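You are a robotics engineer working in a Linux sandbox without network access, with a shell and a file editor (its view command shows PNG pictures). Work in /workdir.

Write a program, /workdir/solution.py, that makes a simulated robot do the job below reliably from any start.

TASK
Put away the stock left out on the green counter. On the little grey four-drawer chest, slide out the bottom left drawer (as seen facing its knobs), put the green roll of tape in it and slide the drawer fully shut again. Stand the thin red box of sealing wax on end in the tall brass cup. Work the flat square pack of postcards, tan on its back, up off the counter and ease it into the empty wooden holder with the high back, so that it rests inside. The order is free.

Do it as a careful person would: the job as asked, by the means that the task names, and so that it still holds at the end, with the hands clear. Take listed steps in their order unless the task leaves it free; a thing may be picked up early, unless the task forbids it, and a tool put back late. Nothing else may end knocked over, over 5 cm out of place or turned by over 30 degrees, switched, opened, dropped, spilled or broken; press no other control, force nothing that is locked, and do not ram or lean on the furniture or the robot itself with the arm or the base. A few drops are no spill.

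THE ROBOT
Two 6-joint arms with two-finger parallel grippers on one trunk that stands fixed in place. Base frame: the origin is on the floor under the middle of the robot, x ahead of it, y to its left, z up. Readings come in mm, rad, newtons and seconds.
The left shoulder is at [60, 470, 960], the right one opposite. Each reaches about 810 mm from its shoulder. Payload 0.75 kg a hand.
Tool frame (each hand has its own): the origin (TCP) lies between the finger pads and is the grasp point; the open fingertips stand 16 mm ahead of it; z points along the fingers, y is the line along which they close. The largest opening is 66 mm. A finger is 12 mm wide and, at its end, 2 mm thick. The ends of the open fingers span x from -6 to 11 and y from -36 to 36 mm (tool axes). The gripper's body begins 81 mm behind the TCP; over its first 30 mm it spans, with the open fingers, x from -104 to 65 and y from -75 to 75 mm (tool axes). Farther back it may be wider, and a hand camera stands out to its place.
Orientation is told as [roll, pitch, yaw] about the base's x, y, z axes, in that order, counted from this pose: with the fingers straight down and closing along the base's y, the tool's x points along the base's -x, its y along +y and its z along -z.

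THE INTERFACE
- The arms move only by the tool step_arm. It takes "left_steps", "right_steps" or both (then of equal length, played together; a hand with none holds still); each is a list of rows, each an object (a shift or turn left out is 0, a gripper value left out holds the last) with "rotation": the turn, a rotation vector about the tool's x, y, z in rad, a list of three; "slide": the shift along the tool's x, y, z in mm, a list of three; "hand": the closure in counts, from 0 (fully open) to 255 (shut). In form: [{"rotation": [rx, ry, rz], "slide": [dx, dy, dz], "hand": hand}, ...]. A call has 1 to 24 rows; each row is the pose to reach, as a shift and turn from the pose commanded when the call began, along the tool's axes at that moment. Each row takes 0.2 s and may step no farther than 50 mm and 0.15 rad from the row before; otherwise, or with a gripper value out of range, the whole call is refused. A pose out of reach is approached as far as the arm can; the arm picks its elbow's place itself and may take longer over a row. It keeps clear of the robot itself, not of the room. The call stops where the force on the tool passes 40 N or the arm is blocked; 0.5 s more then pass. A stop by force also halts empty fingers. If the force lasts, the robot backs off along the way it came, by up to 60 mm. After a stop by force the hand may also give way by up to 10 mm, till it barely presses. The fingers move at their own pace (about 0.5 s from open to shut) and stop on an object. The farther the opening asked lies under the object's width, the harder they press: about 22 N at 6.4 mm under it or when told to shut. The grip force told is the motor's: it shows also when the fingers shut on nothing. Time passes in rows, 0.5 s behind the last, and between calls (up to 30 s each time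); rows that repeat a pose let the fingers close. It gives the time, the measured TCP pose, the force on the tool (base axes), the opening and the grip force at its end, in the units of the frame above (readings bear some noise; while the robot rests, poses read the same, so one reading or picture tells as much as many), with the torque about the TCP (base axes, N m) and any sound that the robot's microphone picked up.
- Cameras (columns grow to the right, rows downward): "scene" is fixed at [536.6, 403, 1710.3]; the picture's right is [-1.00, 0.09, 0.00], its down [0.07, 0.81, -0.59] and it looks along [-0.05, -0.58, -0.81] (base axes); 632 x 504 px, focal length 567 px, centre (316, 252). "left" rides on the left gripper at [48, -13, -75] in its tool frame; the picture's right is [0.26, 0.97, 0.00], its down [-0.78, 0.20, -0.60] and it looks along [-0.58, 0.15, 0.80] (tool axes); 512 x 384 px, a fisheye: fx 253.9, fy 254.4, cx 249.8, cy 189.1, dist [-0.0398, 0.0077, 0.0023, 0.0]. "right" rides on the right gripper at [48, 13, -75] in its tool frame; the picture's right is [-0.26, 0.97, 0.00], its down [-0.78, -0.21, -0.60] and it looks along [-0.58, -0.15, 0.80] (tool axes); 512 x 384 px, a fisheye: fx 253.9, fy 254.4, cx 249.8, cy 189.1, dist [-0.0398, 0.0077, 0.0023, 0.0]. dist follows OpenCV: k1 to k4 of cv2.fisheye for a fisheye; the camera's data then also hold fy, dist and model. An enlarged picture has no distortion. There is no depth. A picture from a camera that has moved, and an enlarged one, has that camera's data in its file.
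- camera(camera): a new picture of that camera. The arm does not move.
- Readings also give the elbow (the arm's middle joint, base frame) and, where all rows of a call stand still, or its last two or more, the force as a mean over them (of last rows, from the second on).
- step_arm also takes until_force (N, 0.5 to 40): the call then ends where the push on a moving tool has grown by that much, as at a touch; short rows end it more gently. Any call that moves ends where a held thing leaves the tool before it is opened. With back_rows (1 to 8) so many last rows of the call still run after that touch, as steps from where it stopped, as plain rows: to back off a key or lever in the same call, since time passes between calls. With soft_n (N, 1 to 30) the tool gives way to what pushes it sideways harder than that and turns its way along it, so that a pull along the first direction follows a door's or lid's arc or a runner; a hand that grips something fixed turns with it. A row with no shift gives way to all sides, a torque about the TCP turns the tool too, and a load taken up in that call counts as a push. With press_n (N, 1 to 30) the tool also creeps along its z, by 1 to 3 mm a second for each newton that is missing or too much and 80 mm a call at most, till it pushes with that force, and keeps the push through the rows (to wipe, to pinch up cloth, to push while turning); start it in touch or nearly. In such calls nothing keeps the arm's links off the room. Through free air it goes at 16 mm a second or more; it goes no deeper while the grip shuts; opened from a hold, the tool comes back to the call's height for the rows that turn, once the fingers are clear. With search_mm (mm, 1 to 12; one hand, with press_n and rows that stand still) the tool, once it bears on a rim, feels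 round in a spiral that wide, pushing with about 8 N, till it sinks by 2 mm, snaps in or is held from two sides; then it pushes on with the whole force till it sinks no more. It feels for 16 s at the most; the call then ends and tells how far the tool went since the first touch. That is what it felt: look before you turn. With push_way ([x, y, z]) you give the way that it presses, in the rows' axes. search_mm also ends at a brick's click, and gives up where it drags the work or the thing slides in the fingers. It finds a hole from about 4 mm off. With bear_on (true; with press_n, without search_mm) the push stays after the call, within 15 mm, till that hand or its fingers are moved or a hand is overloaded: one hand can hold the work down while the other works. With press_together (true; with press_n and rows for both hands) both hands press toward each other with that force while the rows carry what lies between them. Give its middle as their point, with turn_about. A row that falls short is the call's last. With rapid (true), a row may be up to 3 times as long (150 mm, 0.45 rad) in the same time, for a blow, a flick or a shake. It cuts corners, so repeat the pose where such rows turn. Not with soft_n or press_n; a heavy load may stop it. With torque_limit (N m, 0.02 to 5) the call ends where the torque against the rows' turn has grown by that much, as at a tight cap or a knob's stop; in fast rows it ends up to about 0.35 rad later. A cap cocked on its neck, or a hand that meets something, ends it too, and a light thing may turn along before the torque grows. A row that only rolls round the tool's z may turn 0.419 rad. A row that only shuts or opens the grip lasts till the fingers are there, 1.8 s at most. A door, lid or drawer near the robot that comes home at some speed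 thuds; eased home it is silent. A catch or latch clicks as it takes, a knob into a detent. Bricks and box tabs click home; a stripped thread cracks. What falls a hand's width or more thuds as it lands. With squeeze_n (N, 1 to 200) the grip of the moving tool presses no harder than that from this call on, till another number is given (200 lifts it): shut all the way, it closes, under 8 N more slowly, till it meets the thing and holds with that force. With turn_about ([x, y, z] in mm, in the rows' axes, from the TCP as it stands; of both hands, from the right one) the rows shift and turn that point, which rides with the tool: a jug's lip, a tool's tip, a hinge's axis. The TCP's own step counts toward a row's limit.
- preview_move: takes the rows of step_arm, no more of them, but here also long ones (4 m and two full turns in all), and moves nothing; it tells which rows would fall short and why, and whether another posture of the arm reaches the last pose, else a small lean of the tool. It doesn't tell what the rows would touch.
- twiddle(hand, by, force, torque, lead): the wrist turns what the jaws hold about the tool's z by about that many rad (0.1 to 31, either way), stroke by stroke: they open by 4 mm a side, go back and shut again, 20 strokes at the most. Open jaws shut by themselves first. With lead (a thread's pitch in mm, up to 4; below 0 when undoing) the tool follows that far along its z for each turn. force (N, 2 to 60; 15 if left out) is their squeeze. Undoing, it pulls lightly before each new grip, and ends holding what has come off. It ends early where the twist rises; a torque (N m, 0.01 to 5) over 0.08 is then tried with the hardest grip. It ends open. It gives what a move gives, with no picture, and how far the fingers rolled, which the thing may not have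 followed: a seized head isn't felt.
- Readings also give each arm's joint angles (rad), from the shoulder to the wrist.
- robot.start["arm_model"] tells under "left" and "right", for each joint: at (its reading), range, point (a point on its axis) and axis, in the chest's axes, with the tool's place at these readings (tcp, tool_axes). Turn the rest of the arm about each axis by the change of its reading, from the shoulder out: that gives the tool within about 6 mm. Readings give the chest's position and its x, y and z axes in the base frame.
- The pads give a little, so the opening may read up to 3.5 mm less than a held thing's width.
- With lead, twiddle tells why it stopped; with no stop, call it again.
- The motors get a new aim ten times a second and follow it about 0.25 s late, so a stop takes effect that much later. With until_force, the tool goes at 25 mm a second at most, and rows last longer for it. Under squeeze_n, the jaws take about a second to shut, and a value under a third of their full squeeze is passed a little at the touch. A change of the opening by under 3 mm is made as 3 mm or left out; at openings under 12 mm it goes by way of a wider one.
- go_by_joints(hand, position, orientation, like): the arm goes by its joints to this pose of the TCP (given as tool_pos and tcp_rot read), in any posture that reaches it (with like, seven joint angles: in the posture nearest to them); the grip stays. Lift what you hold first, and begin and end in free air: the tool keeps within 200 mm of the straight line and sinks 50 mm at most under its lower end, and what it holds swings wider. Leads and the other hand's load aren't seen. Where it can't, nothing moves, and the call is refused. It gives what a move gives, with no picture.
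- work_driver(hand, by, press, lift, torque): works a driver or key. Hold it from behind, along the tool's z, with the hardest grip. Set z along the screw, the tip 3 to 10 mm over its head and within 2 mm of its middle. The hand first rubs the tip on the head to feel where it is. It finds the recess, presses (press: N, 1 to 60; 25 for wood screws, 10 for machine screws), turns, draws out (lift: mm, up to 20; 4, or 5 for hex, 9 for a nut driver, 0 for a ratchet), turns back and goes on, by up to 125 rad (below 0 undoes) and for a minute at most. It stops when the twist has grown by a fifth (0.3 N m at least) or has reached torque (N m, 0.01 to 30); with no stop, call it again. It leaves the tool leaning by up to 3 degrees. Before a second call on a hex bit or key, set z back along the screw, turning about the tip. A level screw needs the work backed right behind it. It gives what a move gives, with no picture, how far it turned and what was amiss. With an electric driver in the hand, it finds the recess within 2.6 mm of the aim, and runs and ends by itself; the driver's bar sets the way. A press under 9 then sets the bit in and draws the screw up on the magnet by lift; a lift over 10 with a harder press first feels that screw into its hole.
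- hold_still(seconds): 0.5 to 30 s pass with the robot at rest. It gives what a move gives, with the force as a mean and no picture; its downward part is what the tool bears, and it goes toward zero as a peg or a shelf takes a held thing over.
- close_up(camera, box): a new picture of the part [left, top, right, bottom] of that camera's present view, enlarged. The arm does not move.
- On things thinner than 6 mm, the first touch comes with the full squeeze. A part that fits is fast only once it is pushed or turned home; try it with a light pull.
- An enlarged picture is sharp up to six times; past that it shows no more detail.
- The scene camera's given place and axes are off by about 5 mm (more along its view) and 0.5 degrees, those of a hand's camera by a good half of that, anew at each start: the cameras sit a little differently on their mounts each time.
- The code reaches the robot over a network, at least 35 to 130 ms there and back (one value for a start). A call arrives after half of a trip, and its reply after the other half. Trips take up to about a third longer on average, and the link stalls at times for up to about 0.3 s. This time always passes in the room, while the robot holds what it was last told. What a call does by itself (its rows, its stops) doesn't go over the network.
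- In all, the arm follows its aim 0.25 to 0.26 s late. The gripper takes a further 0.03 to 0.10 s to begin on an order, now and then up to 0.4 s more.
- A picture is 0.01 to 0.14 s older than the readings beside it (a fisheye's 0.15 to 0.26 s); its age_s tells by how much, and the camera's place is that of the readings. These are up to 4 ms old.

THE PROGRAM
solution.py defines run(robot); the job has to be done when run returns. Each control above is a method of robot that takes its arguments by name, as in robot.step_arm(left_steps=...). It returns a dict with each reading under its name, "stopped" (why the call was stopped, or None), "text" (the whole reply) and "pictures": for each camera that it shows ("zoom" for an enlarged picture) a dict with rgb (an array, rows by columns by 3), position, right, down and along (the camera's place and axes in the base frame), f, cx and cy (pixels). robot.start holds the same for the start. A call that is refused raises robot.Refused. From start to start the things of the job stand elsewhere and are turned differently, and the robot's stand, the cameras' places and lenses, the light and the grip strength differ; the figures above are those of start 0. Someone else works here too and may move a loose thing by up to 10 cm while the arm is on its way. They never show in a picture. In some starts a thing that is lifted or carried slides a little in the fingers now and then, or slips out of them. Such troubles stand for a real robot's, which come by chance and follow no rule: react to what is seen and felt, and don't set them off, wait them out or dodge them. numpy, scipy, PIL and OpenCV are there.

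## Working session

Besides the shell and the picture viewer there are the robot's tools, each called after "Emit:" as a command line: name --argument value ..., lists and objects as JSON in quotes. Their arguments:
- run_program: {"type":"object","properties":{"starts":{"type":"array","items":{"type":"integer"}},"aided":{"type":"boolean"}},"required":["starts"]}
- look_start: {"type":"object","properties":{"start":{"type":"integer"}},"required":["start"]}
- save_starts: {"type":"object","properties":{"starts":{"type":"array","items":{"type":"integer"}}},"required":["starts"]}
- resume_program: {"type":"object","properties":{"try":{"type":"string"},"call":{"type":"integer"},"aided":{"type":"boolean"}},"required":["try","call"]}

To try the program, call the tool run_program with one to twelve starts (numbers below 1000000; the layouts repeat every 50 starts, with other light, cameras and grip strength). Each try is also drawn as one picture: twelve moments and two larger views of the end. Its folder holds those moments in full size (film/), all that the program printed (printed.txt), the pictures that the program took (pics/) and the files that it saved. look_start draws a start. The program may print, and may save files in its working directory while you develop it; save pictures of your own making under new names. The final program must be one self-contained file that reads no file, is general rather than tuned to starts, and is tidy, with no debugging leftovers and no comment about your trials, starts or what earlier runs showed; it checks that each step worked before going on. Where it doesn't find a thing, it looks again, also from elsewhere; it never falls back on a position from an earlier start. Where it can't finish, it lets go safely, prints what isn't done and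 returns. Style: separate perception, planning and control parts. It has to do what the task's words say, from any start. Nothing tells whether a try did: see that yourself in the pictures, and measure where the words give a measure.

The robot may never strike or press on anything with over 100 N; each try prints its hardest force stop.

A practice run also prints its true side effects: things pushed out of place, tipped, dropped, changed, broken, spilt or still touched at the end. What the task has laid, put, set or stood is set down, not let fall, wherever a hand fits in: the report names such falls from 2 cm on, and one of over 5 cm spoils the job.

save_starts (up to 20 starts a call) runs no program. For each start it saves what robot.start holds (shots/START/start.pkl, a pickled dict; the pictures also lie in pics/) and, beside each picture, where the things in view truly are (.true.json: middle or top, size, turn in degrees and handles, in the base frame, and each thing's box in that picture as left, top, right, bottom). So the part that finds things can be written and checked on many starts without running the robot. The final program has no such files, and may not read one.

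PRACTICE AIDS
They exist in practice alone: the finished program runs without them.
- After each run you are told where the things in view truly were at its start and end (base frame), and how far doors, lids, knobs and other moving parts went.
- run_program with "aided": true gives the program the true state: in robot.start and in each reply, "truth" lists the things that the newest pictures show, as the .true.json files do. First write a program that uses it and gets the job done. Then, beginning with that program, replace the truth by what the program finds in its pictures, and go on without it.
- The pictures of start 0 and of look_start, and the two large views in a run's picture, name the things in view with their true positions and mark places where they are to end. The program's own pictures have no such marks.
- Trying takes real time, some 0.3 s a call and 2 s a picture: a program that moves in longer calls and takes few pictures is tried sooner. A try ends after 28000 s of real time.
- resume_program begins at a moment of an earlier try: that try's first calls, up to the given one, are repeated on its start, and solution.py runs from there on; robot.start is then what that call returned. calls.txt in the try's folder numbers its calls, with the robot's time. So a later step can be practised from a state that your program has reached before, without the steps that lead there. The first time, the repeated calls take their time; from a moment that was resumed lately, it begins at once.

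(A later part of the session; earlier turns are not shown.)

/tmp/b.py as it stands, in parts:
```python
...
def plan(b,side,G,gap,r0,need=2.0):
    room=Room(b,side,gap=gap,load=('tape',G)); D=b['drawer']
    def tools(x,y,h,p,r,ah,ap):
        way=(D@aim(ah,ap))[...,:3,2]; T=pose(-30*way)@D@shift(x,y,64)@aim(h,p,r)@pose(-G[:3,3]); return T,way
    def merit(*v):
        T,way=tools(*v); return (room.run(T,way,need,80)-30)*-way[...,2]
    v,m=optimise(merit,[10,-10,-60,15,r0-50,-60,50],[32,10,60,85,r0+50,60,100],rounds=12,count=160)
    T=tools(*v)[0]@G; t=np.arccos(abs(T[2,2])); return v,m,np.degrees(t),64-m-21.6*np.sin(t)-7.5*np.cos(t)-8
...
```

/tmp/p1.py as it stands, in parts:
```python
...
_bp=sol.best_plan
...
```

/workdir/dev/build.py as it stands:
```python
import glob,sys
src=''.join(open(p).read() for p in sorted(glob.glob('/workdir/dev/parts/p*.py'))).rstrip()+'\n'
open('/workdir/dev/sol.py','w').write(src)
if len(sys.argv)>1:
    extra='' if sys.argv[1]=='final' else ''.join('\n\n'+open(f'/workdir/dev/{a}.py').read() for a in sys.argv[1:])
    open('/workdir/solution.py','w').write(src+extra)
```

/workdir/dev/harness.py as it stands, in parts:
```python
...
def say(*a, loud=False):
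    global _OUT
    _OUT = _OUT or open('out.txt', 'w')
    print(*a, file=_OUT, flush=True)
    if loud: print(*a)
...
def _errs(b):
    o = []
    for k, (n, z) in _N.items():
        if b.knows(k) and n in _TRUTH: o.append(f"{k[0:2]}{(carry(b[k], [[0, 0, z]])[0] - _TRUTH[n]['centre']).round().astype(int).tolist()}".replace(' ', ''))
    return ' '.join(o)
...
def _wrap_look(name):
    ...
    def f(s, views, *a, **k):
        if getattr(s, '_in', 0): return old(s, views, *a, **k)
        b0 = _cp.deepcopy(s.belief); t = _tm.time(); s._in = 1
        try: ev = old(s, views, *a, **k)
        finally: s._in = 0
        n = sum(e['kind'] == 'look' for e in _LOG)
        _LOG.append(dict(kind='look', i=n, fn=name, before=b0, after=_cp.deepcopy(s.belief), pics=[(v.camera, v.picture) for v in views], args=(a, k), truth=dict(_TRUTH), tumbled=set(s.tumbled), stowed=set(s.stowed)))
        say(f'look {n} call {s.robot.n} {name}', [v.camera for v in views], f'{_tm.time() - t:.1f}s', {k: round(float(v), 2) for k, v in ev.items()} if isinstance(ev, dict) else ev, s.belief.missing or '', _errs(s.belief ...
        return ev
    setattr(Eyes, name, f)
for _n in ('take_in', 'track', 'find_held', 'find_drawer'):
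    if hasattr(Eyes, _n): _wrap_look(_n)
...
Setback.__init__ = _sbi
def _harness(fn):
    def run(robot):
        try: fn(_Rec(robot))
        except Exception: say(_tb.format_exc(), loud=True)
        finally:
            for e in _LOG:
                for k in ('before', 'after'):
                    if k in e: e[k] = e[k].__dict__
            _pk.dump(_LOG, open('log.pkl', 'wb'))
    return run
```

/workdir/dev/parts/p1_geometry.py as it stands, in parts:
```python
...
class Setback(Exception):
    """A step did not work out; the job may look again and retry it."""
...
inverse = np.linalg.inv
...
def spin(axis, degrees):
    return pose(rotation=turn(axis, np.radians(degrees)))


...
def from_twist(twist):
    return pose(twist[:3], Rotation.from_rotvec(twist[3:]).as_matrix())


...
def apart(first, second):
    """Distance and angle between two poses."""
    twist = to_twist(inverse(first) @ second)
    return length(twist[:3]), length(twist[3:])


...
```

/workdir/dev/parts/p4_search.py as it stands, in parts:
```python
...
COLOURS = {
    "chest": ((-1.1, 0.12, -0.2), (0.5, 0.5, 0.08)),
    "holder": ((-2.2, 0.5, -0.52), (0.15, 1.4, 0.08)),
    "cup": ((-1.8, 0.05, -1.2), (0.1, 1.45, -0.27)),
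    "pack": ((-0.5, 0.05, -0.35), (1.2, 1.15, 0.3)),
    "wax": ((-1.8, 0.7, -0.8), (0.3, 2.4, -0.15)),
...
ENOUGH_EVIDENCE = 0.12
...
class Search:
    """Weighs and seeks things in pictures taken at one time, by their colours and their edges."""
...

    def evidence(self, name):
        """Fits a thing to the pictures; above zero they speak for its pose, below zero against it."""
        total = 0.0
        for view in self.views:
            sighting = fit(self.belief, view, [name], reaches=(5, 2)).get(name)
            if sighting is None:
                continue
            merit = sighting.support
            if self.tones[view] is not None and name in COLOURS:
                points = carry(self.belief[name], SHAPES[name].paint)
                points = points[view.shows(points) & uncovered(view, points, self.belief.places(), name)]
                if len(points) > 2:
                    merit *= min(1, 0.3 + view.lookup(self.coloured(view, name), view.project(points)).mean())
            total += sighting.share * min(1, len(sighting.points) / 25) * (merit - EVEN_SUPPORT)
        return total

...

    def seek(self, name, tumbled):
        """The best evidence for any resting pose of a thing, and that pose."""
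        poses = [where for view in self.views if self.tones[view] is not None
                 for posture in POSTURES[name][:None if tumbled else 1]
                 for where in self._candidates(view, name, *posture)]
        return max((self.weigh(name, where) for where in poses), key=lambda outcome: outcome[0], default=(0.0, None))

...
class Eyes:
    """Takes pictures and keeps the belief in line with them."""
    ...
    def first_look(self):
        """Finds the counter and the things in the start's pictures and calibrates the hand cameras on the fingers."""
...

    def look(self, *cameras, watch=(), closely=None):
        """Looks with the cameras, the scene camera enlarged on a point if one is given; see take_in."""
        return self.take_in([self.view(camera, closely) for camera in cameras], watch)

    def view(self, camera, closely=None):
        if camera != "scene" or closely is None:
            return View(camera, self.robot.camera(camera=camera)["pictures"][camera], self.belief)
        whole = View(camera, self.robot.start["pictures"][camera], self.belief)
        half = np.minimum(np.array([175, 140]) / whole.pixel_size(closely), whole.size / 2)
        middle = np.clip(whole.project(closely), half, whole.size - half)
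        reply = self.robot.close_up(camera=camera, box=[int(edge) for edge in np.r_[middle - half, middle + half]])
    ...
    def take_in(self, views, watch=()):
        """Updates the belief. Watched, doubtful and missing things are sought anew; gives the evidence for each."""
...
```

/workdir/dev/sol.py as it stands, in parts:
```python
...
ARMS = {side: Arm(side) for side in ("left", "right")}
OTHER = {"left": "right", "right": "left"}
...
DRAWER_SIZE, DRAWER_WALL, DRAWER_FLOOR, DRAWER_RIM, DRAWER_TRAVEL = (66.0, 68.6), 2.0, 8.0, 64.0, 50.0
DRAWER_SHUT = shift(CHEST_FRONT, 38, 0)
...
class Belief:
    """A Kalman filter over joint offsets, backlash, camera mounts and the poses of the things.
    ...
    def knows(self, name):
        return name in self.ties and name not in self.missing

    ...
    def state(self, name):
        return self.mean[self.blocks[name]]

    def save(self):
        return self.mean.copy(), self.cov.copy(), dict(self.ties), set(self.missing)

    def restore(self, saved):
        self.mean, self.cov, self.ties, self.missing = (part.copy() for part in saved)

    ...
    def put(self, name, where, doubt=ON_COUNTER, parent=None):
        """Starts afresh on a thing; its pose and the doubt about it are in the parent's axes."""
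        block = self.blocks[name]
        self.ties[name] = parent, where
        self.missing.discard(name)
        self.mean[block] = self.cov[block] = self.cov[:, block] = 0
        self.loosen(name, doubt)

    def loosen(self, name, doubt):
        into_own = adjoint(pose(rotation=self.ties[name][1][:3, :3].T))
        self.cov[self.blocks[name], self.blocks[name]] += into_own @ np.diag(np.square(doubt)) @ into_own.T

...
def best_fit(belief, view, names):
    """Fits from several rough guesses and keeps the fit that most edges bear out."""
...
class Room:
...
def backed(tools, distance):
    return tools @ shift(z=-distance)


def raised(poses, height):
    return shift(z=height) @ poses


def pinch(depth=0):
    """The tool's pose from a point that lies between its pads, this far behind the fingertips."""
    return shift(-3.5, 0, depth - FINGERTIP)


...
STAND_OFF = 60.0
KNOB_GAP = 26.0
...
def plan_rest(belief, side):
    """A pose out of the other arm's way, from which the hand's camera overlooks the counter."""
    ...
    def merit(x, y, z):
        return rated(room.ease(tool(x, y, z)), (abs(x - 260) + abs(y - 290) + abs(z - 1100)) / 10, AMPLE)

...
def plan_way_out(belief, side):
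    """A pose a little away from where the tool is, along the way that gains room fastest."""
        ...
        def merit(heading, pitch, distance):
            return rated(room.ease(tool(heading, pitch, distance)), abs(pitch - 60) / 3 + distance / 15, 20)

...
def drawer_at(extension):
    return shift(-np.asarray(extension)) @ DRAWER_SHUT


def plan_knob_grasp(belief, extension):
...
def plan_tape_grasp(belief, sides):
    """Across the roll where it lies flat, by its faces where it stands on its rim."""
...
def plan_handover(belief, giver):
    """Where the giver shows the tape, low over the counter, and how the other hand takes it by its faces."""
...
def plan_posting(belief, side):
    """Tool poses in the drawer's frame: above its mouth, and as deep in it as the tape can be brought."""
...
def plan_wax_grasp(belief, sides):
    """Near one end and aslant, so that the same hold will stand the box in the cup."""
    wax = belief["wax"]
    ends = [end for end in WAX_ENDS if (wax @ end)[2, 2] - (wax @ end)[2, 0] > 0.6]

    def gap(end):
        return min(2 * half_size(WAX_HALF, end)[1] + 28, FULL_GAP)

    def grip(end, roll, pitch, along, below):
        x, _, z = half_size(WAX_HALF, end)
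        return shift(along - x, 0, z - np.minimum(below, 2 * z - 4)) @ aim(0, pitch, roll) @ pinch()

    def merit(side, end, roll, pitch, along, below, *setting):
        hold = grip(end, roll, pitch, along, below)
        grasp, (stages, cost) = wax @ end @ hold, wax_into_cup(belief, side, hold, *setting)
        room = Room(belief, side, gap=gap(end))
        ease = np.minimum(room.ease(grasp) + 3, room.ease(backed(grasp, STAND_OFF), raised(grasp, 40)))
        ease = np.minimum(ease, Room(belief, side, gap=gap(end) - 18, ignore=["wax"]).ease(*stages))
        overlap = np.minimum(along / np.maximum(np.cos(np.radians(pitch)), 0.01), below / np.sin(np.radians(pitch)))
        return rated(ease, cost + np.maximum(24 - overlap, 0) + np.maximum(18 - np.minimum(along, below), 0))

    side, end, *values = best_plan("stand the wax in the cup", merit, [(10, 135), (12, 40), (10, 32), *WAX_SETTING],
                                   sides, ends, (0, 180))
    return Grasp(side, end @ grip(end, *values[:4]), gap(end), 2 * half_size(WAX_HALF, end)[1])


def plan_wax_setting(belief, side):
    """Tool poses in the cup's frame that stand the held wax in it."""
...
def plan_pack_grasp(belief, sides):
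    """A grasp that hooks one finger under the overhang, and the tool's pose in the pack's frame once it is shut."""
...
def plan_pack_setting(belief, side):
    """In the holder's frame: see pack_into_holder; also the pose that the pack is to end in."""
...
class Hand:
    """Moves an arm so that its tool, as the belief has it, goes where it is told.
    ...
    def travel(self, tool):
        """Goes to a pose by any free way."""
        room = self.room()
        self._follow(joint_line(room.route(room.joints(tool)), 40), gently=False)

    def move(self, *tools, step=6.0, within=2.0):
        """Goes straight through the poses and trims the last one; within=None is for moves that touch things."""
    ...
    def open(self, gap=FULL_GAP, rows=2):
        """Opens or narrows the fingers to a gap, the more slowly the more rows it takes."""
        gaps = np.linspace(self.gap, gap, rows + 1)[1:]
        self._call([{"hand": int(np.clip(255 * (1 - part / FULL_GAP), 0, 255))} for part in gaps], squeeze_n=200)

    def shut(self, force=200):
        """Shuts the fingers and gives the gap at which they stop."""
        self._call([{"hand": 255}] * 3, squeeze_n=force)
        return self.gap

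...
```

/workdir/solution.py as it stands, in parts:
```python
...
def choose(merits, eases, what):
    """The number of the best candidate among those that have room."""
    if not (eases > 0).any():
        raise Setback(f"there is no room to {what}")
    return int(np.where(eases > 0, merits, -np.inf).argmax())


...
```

```bash
cd /workdir/dev; python3 - <<'E'
p='parts/p4_search.py'; s=open(p).read()
s=s.replace('''    def evidence(self, name):
        """Fits''','''    def evidence(self, name, by_colour=True):
        """Fits''').replace("if self.tones[view] is not None and name in COLOURS:","if by_colour and self.tones[view] is not None:")
s=s.replace('''    def seek(self, name, tumbled):''','''    def choose(self, name, poses, doubt, parent):
        """Puts a thing at the likeliest of these poses, the first being favoured, and gives the evidence for it."""
        before, outcomes = self.belief.save(), []
        for where in poses:
            self.belief.restore(before)
            self.belief.put(name, where, doubt, parent)
            for view in self.views:
                best_fit(self.belief, view, [name])
            outcomes.append((self.evidence(name, by_colour=False) - 0.04 * bool(outcomes), self.belief.save()))
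        evidence, after = max(outcomes, key=lambda outcome: outcome[0])
        self.belief.restore(after)
        return evidence

    def seek(self, name, tumbled):''')
s=s.replace('''    def look(self, *cameras, watch=(), closely=None):
        """Looks with the cameras, the scene camera enlarged on a point if one is given; see take_in."""
        return self.take_in([self.view(camera, closely) for camera in cameras], watch)
''','''    def look(self, *cameras, watch=(), closely=None):
        """Looks with the cameras, the scene camera enlarged on a point if one is given; gives the views."""
        views = [self.view(camera, closely) for camera in cameras]
        self.take_in(views, watch)
        return views

    def locate(self, views, name, poses, doubt, parent=None):
        """Settles where a thing is that doesn't simply lie on the counter; see Search.choose."""
        return Search(self.belief, views).choose(name, poses, doubt, parent)
''')
open(p,'w').write(s)
p='harness.py'; s=open(p).read()
s=s.replace("for _n in ('take_in', 'track', 'find_held', 'find_drawer'):","for _n in ('take_in', 'track', 'locate'):")
s=s.replace("if isinstance(ev, dict) else ev, s.belief.missing or '', _errs(s.belief))","if isinstance(ev, dict) else ev if name != 'locate' else (a[0], len(a[1]), round(float(ev), 2), str(s.belief.ties[a[0]][1] @ from_twist(s.belief.state(a[0])) @ [0, 0, 0, 1])), s.belief.missing or '', _errs(s.belief))")
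s=s.replace("def _harness(fn):","""_bp = best_plan
def best_plan(what, merit, bounds, *ch, **kw):
    t = _tm.time(); v = _bp(what, merit, bounds, *ch, **kw); m = merit(*v[:len(ch)], *np.array(v[len(ch):])[:, None])[0]
    say(f'PLAN {what}: {m:.0f}', [x if isinstance(x, str) else round(float(x)) for x in v if not isinstance(x, np.ndarray)], f'{_tm.time() - t:.1f}s'); return v
def _trace(cls, name):
    old = getattr(cls, name)
    def f(s, *a, **k):
        say(f'== {name}', *[x if isinstance(x, (str, int, float)) else getattr(x, 'side', '') for x in a], f'(call {s.robot.n})')
        r = old(s, *a, **k)
        if name in ('shut', 'open'): say('   gap', s.gap)
        return r
    setattr(cls, name, f)
for _n in ('shut', 'open'): _trace(Hand, _n)
for _n in vars(Job).copy():
    if not _n.startswith('_') and callable(getattr(Job, _n)): _trace(Job, _n)
def _harness(fn):""")
open(p,'w').write(s)
E
cat > parts/p8_job.py <<'E'
# ======================================================================================================
# The job
# ======================================================================================================

ATTEMPTS = 4
ROUNDS = 2
EMPTY_GAP = 3.0
NUDGED = np.array([1.5, 1.5, 0, 0, 0, 0.015])
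IN_FINGERS = np.array([2, 0.5, 2, 0.015, 0.05, 0.015])
SLID_IN_FINGERS = np.array([6, 0.7, 6, 0.02, 0.12, 0.02])
ON_RUNNERS = np.array([3, 0.3, 0.3, 0.002, 0.002, 0.002])
LET_GO = np.array([4, 4, 1.5, 0.05, 0.05, 0.08])


class Job:
    """The three chores. Each goes by the present state of things, so it can be taken up again after a setback."""

    def __init__(self, robot):
        self.robot, self.belief = robot, Belief(robot.start)
        self.eyes = Eyes(robot, self.belief)
        self.eyes.first_look()
        self.hands = {side: Hand(robot, self.belief, side) for side in ARMS}
        self.resting = set()

    def work(self, chores):
        """Does the chores and gives the names of those that are left."""
        for name, _ in itertools.product(list(chores) * ROUNDS, range(ATTEMPTS)):
            if name in chores:
                try:
                    chores[name]()
                    del chores[name]
                except (Setback, self.robot.Refused) as setback:
                    print(f"{name}: {setback}")
                    self.recover()
        for side in ARMS:
            self.rest(side)
        return list(chores)

    # ---- Chores

    def stow_wax(self):
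        self.find("cup")
        hand = self.holding("wax")
        if hand is None:
            self.find("wax")
            self.rest("right")
            hand = self.pick("wax", plan_wax_grasp(self.belief, ["left"]))
        self.lower(hand, "cup", lambda: plan_wax_setting(self.belief, hand.side))
        self.let_go(hand, hand.gap + 10)
        self.withdraw(hand)
        views = self.eyes.look(hand.side, "scene", closely=self.belief["wax"][:3, 3])
        upright = self.belief["wax"]
        evidence = self.eyes.locate(views, "wax", [upright], LET_GO)

    def stow_tape(self):
        self.find("chest")
        self.slide_drawer(DRAWER_TRAVEL)
        self.find("tape")
        self.rest("right")
        giver = self.pick("tape", plan_tape_grasp(self.belief, ["left"]))
        showing, grasp = plan_handover(self.belief, giver.side)
        giver.travel(showing)
        self.check_load(giver)
        hand = self.take("tape", grasp)
        giver.open()
        giver.move(backed(giver.tool, 50), step=12)
        self.rest(giver.side)
        self.check_load(hand)
        self.lower(hand, "drawer", lambda: plan_posting(self.belief, hand.side))
        self.let_go(hand, hand.gap + 6)
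        self.belief.missing.add("tape")
        self.withdraw(hand)
        self.eyes.look(hand.side, "scene", closely=self.belief["drawer"][:3, 3])
        self.slide_drawer(0)

    def stow_pack(self):
        belief = self.belief
        self.inspect("holder")
        self.find("pack")
        self.rest("left")
        grasp, lifted, grip = plan_pack_grasp(belief, ["right"])
        hand = self.reach("pack", grasp, (35, 14))
        pack = belief["pack"]
        hand.shut(6)
        self.eyes.look(hand.side, "scene", closely=pack[:3, 3])
        hand.move(pack @ lifted, step=4, within=None)
        hand.shut()
        belief.put("pack", inverse(grip), SLID_IN_FINGERS, hand.side)
        hand.move(raised(hand.tool, 25), within=None)
        self.check_load(hand)
        self.lower(hand, "holder", lambda: plan_pack_setting(belief, hand.side)[0])
        _, gap, tipping, leaning = plan_pack_setting(belief, hand.side)
        self.let_go(hand, gap)
        hand.move(*(belief["holder"] @ tool for tool in tipping), step=3, within=None)
        belief.put("pack", belief["holder"] @ leaning, LET_GO)
        self.withdraw(hand)
        views = self.eyes.look(hand.side, "scene", closely=belief["pack"][:3, 3])
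        self.eyes.locate(views, "pack", [belief["holder"] @ leaning], LET_GO)

    # ---- Skills

    def slide_drawer(self, extension):
        belief = self.belief
        if "drawer" not in belief.ties:
            belief.put("drawer", DRAWER_SHUT, 0.2 * ON_RUNNERS, "chest")
        grasp = plan_knob_grasp(belief, extension)
        self.rest(OTHER[grasp.side])
        hand = self.reach("drawer", grasp)
        self.grip(hand, grasp, force=10)
        beyond = 2 if extension else -2.5
        hand.move(belief["chest"] @ drawer_at(extension + beyond) @ grasp.grip, step=3, within=None)
        hand.open(KNOB_GAP)
        belief.put("drawer", drawer_at(extension), ON_RUNNERS, "chest")
        belief.loosen("chest", NUDGED)
        hand.move(backed(hand.tool, 45), step=10, within=None)
        views = self.eyes.look(hand.side, "scene", closely=belief["drawer"][:3, 3])
        self.eyes.locate(views, "drawer", [drawer_at(extension)], ON_RUNNERS, "chest")

    def pick(self, name, grasp):
        hand = self.take(name, grasp)
        hand.move(raised(hand.tool, 35), within=None)
        self.check_load(hand)
        return hand

    def take(self, name, grasp):
        hand = self.reach(name, grasp)
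        self.grip(hand, grasp)
        self.belief.put(name, inverse(grasp.grip), IN_FINGERS, hand.side)
        return hand

    def reach(self, name, grasp, stops=(STAND_OFF, 22)):
        """Brings the open fingers round a thing in stages, looking at it after each."""
        belief, hand = self.belief, self.hands[grasp.side]
        planned = belief[name]
        self.resting.discard(hand.side)
        hand.open(grasp.gap)
        hand.travel(backed(planned @ grasp.grip, stops[0]))
        for back in (*stops[1:], 0, 0):
            cameras = [hand.side, "scene"] if back == stops[1] else [hand.side]
            self.eyes.look(*cameras, closely=planned[:3, 3])
            self.insist(name, planned)
            hand.move(backed(belief[name] @ grasp.grip, back), step=6 if back else 4, within=4 if back else 1.5)
        return hand

    def lower(self, hand, target, plan):
        """Brings a held thing through the tool poses, in the target's frame, that the plan gives."""
        belief = self.belief
        planned, stages = belief[target], plan()
        hand.travel(planned @ stages[0])
        self.check_load(hand, planned[:3, 3])
        self.insist(target, planned)
        stages = plan()
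        hand.move(belief[target] @ stages[0])
        for stage in stages[1:]:
            self.eyes.look(hand.side)
            self.insist(target, planned)
            hand.move(belief[target] @ stage, step=4, within=None if stage is stages[-1] else 2)

    def let_go(self, hand, gap):
        name = self.belief.held(hand.side)
        hand.open(gap, rows=4)
        self.belief.put(name, self.belief[name], LET_GO)
        self.eyes.stowed.add(name)

    def withdraw(self, hand):
        hand.move(plan_way_out(self.belief, hand.side), within=None)

    def rest(self, side):
        if side not in self.resting:
            self.hands[side].travel(plan_rest(self.belief, side))
            self.resting.add(side)

    # ---- Checks

    def holding(self, name):
        return next((hand for side, hand in self.hands.items() if self.belief.held(side) == name), None)

    def find(self, name):
        if not self.belief.knows(name):
            raise Setback(f"the {name} is not to be seen")

    def inspect(self, name):
        self.find(name)

    def insist(self, name, planned):
        """Gives up the approach if a thing is no longer where it was when the approach was planned."""
        distance, angle = apart(planned, self.belief[name])
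        if not self.belief.knows(name) or distance > 15 or angle > 0.15:
            raise Setback(f"the {name} has moved")

    def grip(self, hand, grasp, force=200):
        if abs(hand.shut(force) - grasp.width + 1) > 4.5:
            hand.open(grasp.gap)
            raise Setback("the fingers did not meet what they should")

    def check_load(self, hand, closely=None):
        """Makes sure that a hand still holds its thing, and sees how it sits in the fingers."""
        belief, name = self.belief, self.belief.held(hand.side)
        if hand.gap < EMPTY_GAP:
            raise Setback(f"the {name} has slipped out")
        belief.loosen(name, 0.5 * IN_FINGERS)
        views = self.eyes.look(hand.side, "scene", closely=belief[name][:3, 3] if closely is None else closely)
        held = inverse(hand.tool) @ belief[name]
        if self.eyes.locate(views, name, [held], IN_FINGERS, hand.side) < ENOUGH_EVIDENCE:
            swung = inverse(pinch(8)) @ spin(1, [0, -15, 15, -30, 30, -50, 50, -70, 70]) @ pinch(8) @ held
            self.eyes.locate(views, name, swung, SLID_IN_FINGERS, hand.side)

    def recover(self):
        raise RuntimeError("stop")


def run(robot):
    job = Job(robot)
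    for name in job.work({"the wax in the cup": job.stow_wax, "the tape in the shut drawer": job.stow_tape,
                          "the postcards in the holder": job.stow_pack}):
        print(f"Not done: {name}.")
E
echo 'run = _harness(run)' > main.py; python3 build.py harness main; ./py /tmp/p1.py tape 8 0 6 44 2
```

```text
8 take:116 [right,0,33] 0s take:111 [left,0,55] 1s hand:128 [90,1,130,-10,58,82,24,38] 4s put:14 [135,27,-5,35,60,-6,-12,57] 10s
0 take:116 [right,0,33] 0s take:111 [left,0,55] 1s hand:129 [90,0,142,-28,53,85,26,12] 4s put:14 [135,26,-6,34,60,-8,-9,57] 10s
6 take:116 [right,0,33] 1s take:111 [left,0,55] 0s hand:129 [90,0,135,-76,53,89,27,1] 4s put:13 [135,26,-7,34,59,-17,-7,57] 12s
44 take:116 [right,0,33] 1s take:111 [left,0,55] 1s hand:126 [-90,0,180,62,70,107,16,-6] 4s put:14 [135,28,-7,31,60,-7,3,60] 9s
2 take:116 [right,0,33] 1s take:111 [left,0,55] 1s hand:129 [-90,0,131,2,55,72,27,13] 4s put:14 [135,26,-6,35,60,-12,-9,59] 11s
```

Emit:
run_program --starts '[8]' --aided true

```text
start 8: the program ran to its end; ended at 44 s after 21 calls; force stops 0; side effects: wax stick box is still touched; picture: runs/010_start8/film.png
truly, at the start (base frame, mm): third small drawer middle [647.0, -32.0, 888.0], slid to 0.0 (shut 0.0, open 50.0); washi tape roll middle [473.0, 156.0, 867.0], turned -156.0 degrees; third small drawer tray top [647.0, -32.0, 868.0], turned -90.0 degrees; sealing wax box middle [445.0, 97.0, 883.0], turned -88.0 degrees; postcard pack middle [362.0, -209.0, 863.0], turned -90.0 degrees; postcard box top [575.0, -220.0, 865.0], turned -1.0 degrees; brass cup middle [575.0, 146.0, 910.0], turned -40.0 degrees; cash key middle [551.0, 347.0, 965.0], slid to -0.0 (shut 0.0, open 3.0); postcard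 box middle [575.0, -220.0, 901.0], turned -1.0 degrees; second small drawer middle [647.0, -108.0, 953.0], slid to 0.0 (shut 0.0, open 50.0); three key middle [551.0, 392.0, 965.0], slid to -0.0 (shut 0.0, open 3.0); add key middle [593.0, 347.0, 965.0], slid to -0.0 (shut 0.0, open 3.0); first small drawer middle [647.0, -32.0, 953.0], slid to 0.0 (shut 0.0, open 50.0); small drawer chest middle [650.0, -70.0, 927.0], turned -90.0 degrees
truly, at the end (base frame, mm): third small drawer middle [647.0, -32.0, 888.0], slid to 0.0 (shut 0.0, open 50.0); washi tape roll middle [473.0, 156.0, 867.0], turned -156.0 degrees; third small drawer tray top [647.0, -32.0, 868.0], turned -90.0 degrees; sealing wax box middle [572.0, 147.0, 1039.0], turned 72.0 degrees; postcard pack middle [362.0, -209.0, 863.0], turned -90.0 degrees; postcard box top [575.0, -220.0, 865.0], turned -1.0 degrees; brass cup middle [575.0, 146.0, 910.0], turned -40.0 degrees; cash key middle [551.0, 347.0, 965.0], slid to -0.0 (shut 0.0, open 3.0); add key middle [593.0, 347.0, 965.0], slid to -0.0 (shut 0.0, open 3.0); clear key middle [635.0, 347.0, 965.0], slid to -0.0 (shut 0.0, open 3.0); first small drawer middle [647.0, -32.0, 953.0], slid to 0.0 (shut 0.0, open 50.0); three key middle [551.0, 392.0, 965.0], slid to -0.0 (shut 0.0, open 3.0); six key middle [593.0, 392.0, 965.0], slid to -0.0 (shut 0.0, open 3.0); nine key middle [635.0, 392.0, 965.0], slid to -0.0 (shut 0.0, open 3.0); small drawer chest middle [650.0, -70.0, 927.0], turned -90.0 degrees; receipt roll middle [770.0, 210.0, 888.0], turned -90.0 degrees
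truly, parts that move: third small drawer slides from 0 (shut) to 50 (open) mm: 0 at the start, 0 to 0 on the way, 0 at the end; cash key slides from 0 (shut) to 3 (open) mm: -0 at the start, -0 to -0 on the way, -0 at the end; second small drawer slides from 0 (shut) to 50 (open) mm: 0 at the start, 0 to 0 on the way, 0 at the end; three key slides from 0 (shut) to 3 (open) mm: -0 at the start, -0 to -0 on the way, -0 at the end; add key slides from 0 (shut) to 3 (open) mm: -0 at the start, -0 to -0 on the way, -0 at the end; first small drawer slides from 0 (shut) to 50 (open) mm: 0 at the start, 0 to 0 on the way, 0 at the end; fourth small drawer slides from 0 (shut) to 50 (open) mm: 0 at the start, 0 to 0 on the way, 0 at the end; clear key slides from 0 (shut) to 3 (open) mm: -0 at the start, -0 to -0 on the way, -0 at the end
SETBACK the left arm cannot reach
the wax in the cup: the left arm cannot reach
Traceback (most recent call last):
  File "solution.py", line 1587, in work
    chores[name]()
    ~~~~~~~~~~~~^^
  File "solution.py", line 1840, in f
    r = old(s, *a, **k)
  File "solution.py", line 1605, in stow_wax
    self.lower(hand, "cup", lambda: plan_wax_setting(self.belief, hand.side))
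    ~~~~~~~~~~^^^^^^^^^^^^^^^^^^^^^^^^^^^^^^^^^^^^^^^^^^^^^^^^^^^^^^^^^^^^^^^
  File "solution.py", line 1840, in f
    r = old(s, *a, **k)
  File "solution.py", line 1710, in lower
    hand.move(belief[target] @ stages[0])
    ~~~~~~~~~^^^^^^^^^^^^^^^^^^^^^^^^^^^^
  File "solution.py", line 1478, in move
    raise Setback(f"the {self.side} arm cannot reach")
<run_path>.Setback: the left arm cannot reach

During handling of the above exception, another exception occurred:

Traceback (most recent call last):
  File "solution.py", line 1849, in run
    try: fn(_Rec(robot))
         ~~^^^^^^^^^^^^^
  File "solution.py", line 1771, in run
    for name in job.work({"the wax in the cup": job.stow_wax, "the tape in the shut drawer": job.stow_tape,
                ~~~~~~~~^^^^^^^^^^^^^^^^^^^^^^^^^^^^^^^^^^^^^^^^^^^^^^^^^^^^^^^^^^^^^^^^^^^^^^^^^^^^^^^^^^^
  File "solution.py", line 1840, in f
    r = old(s, *a, **k)
  File "solution.py", line 1591, in work
    self.recover()
    ~~~~~~~~~~~~^^
  File "solution.py", line 1840, in f
    r = old(s, *a, **k)
  File "solution.py", line 1766, in recover
    raise RuntimeError("stop")
RuntimeError: stop
```

```bash
cd /workdir; wc -l dev/parts/*.py; ls dev
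```

```text
  102 dev/parts/p1_geometry.py
  305 dev/parts/p2_models.py
  372 dev/parts/p3_perception.py
  231 dev/parts/p4_search.py
  138 dev/parts/p5_planning.py
  286 dev/parts/p6_plans.py
  123 dev/parts/p7_control.py
  216 dev/parts/p8_job.py
 1773 total
__pycache__
build.py
cache
cam.py
common.py
dv.py
exp1.py
exp2.py
harness.py
main.py
mf.py
mont.py
parts
py
rk.py
show.py
sol.py
trk.py
```

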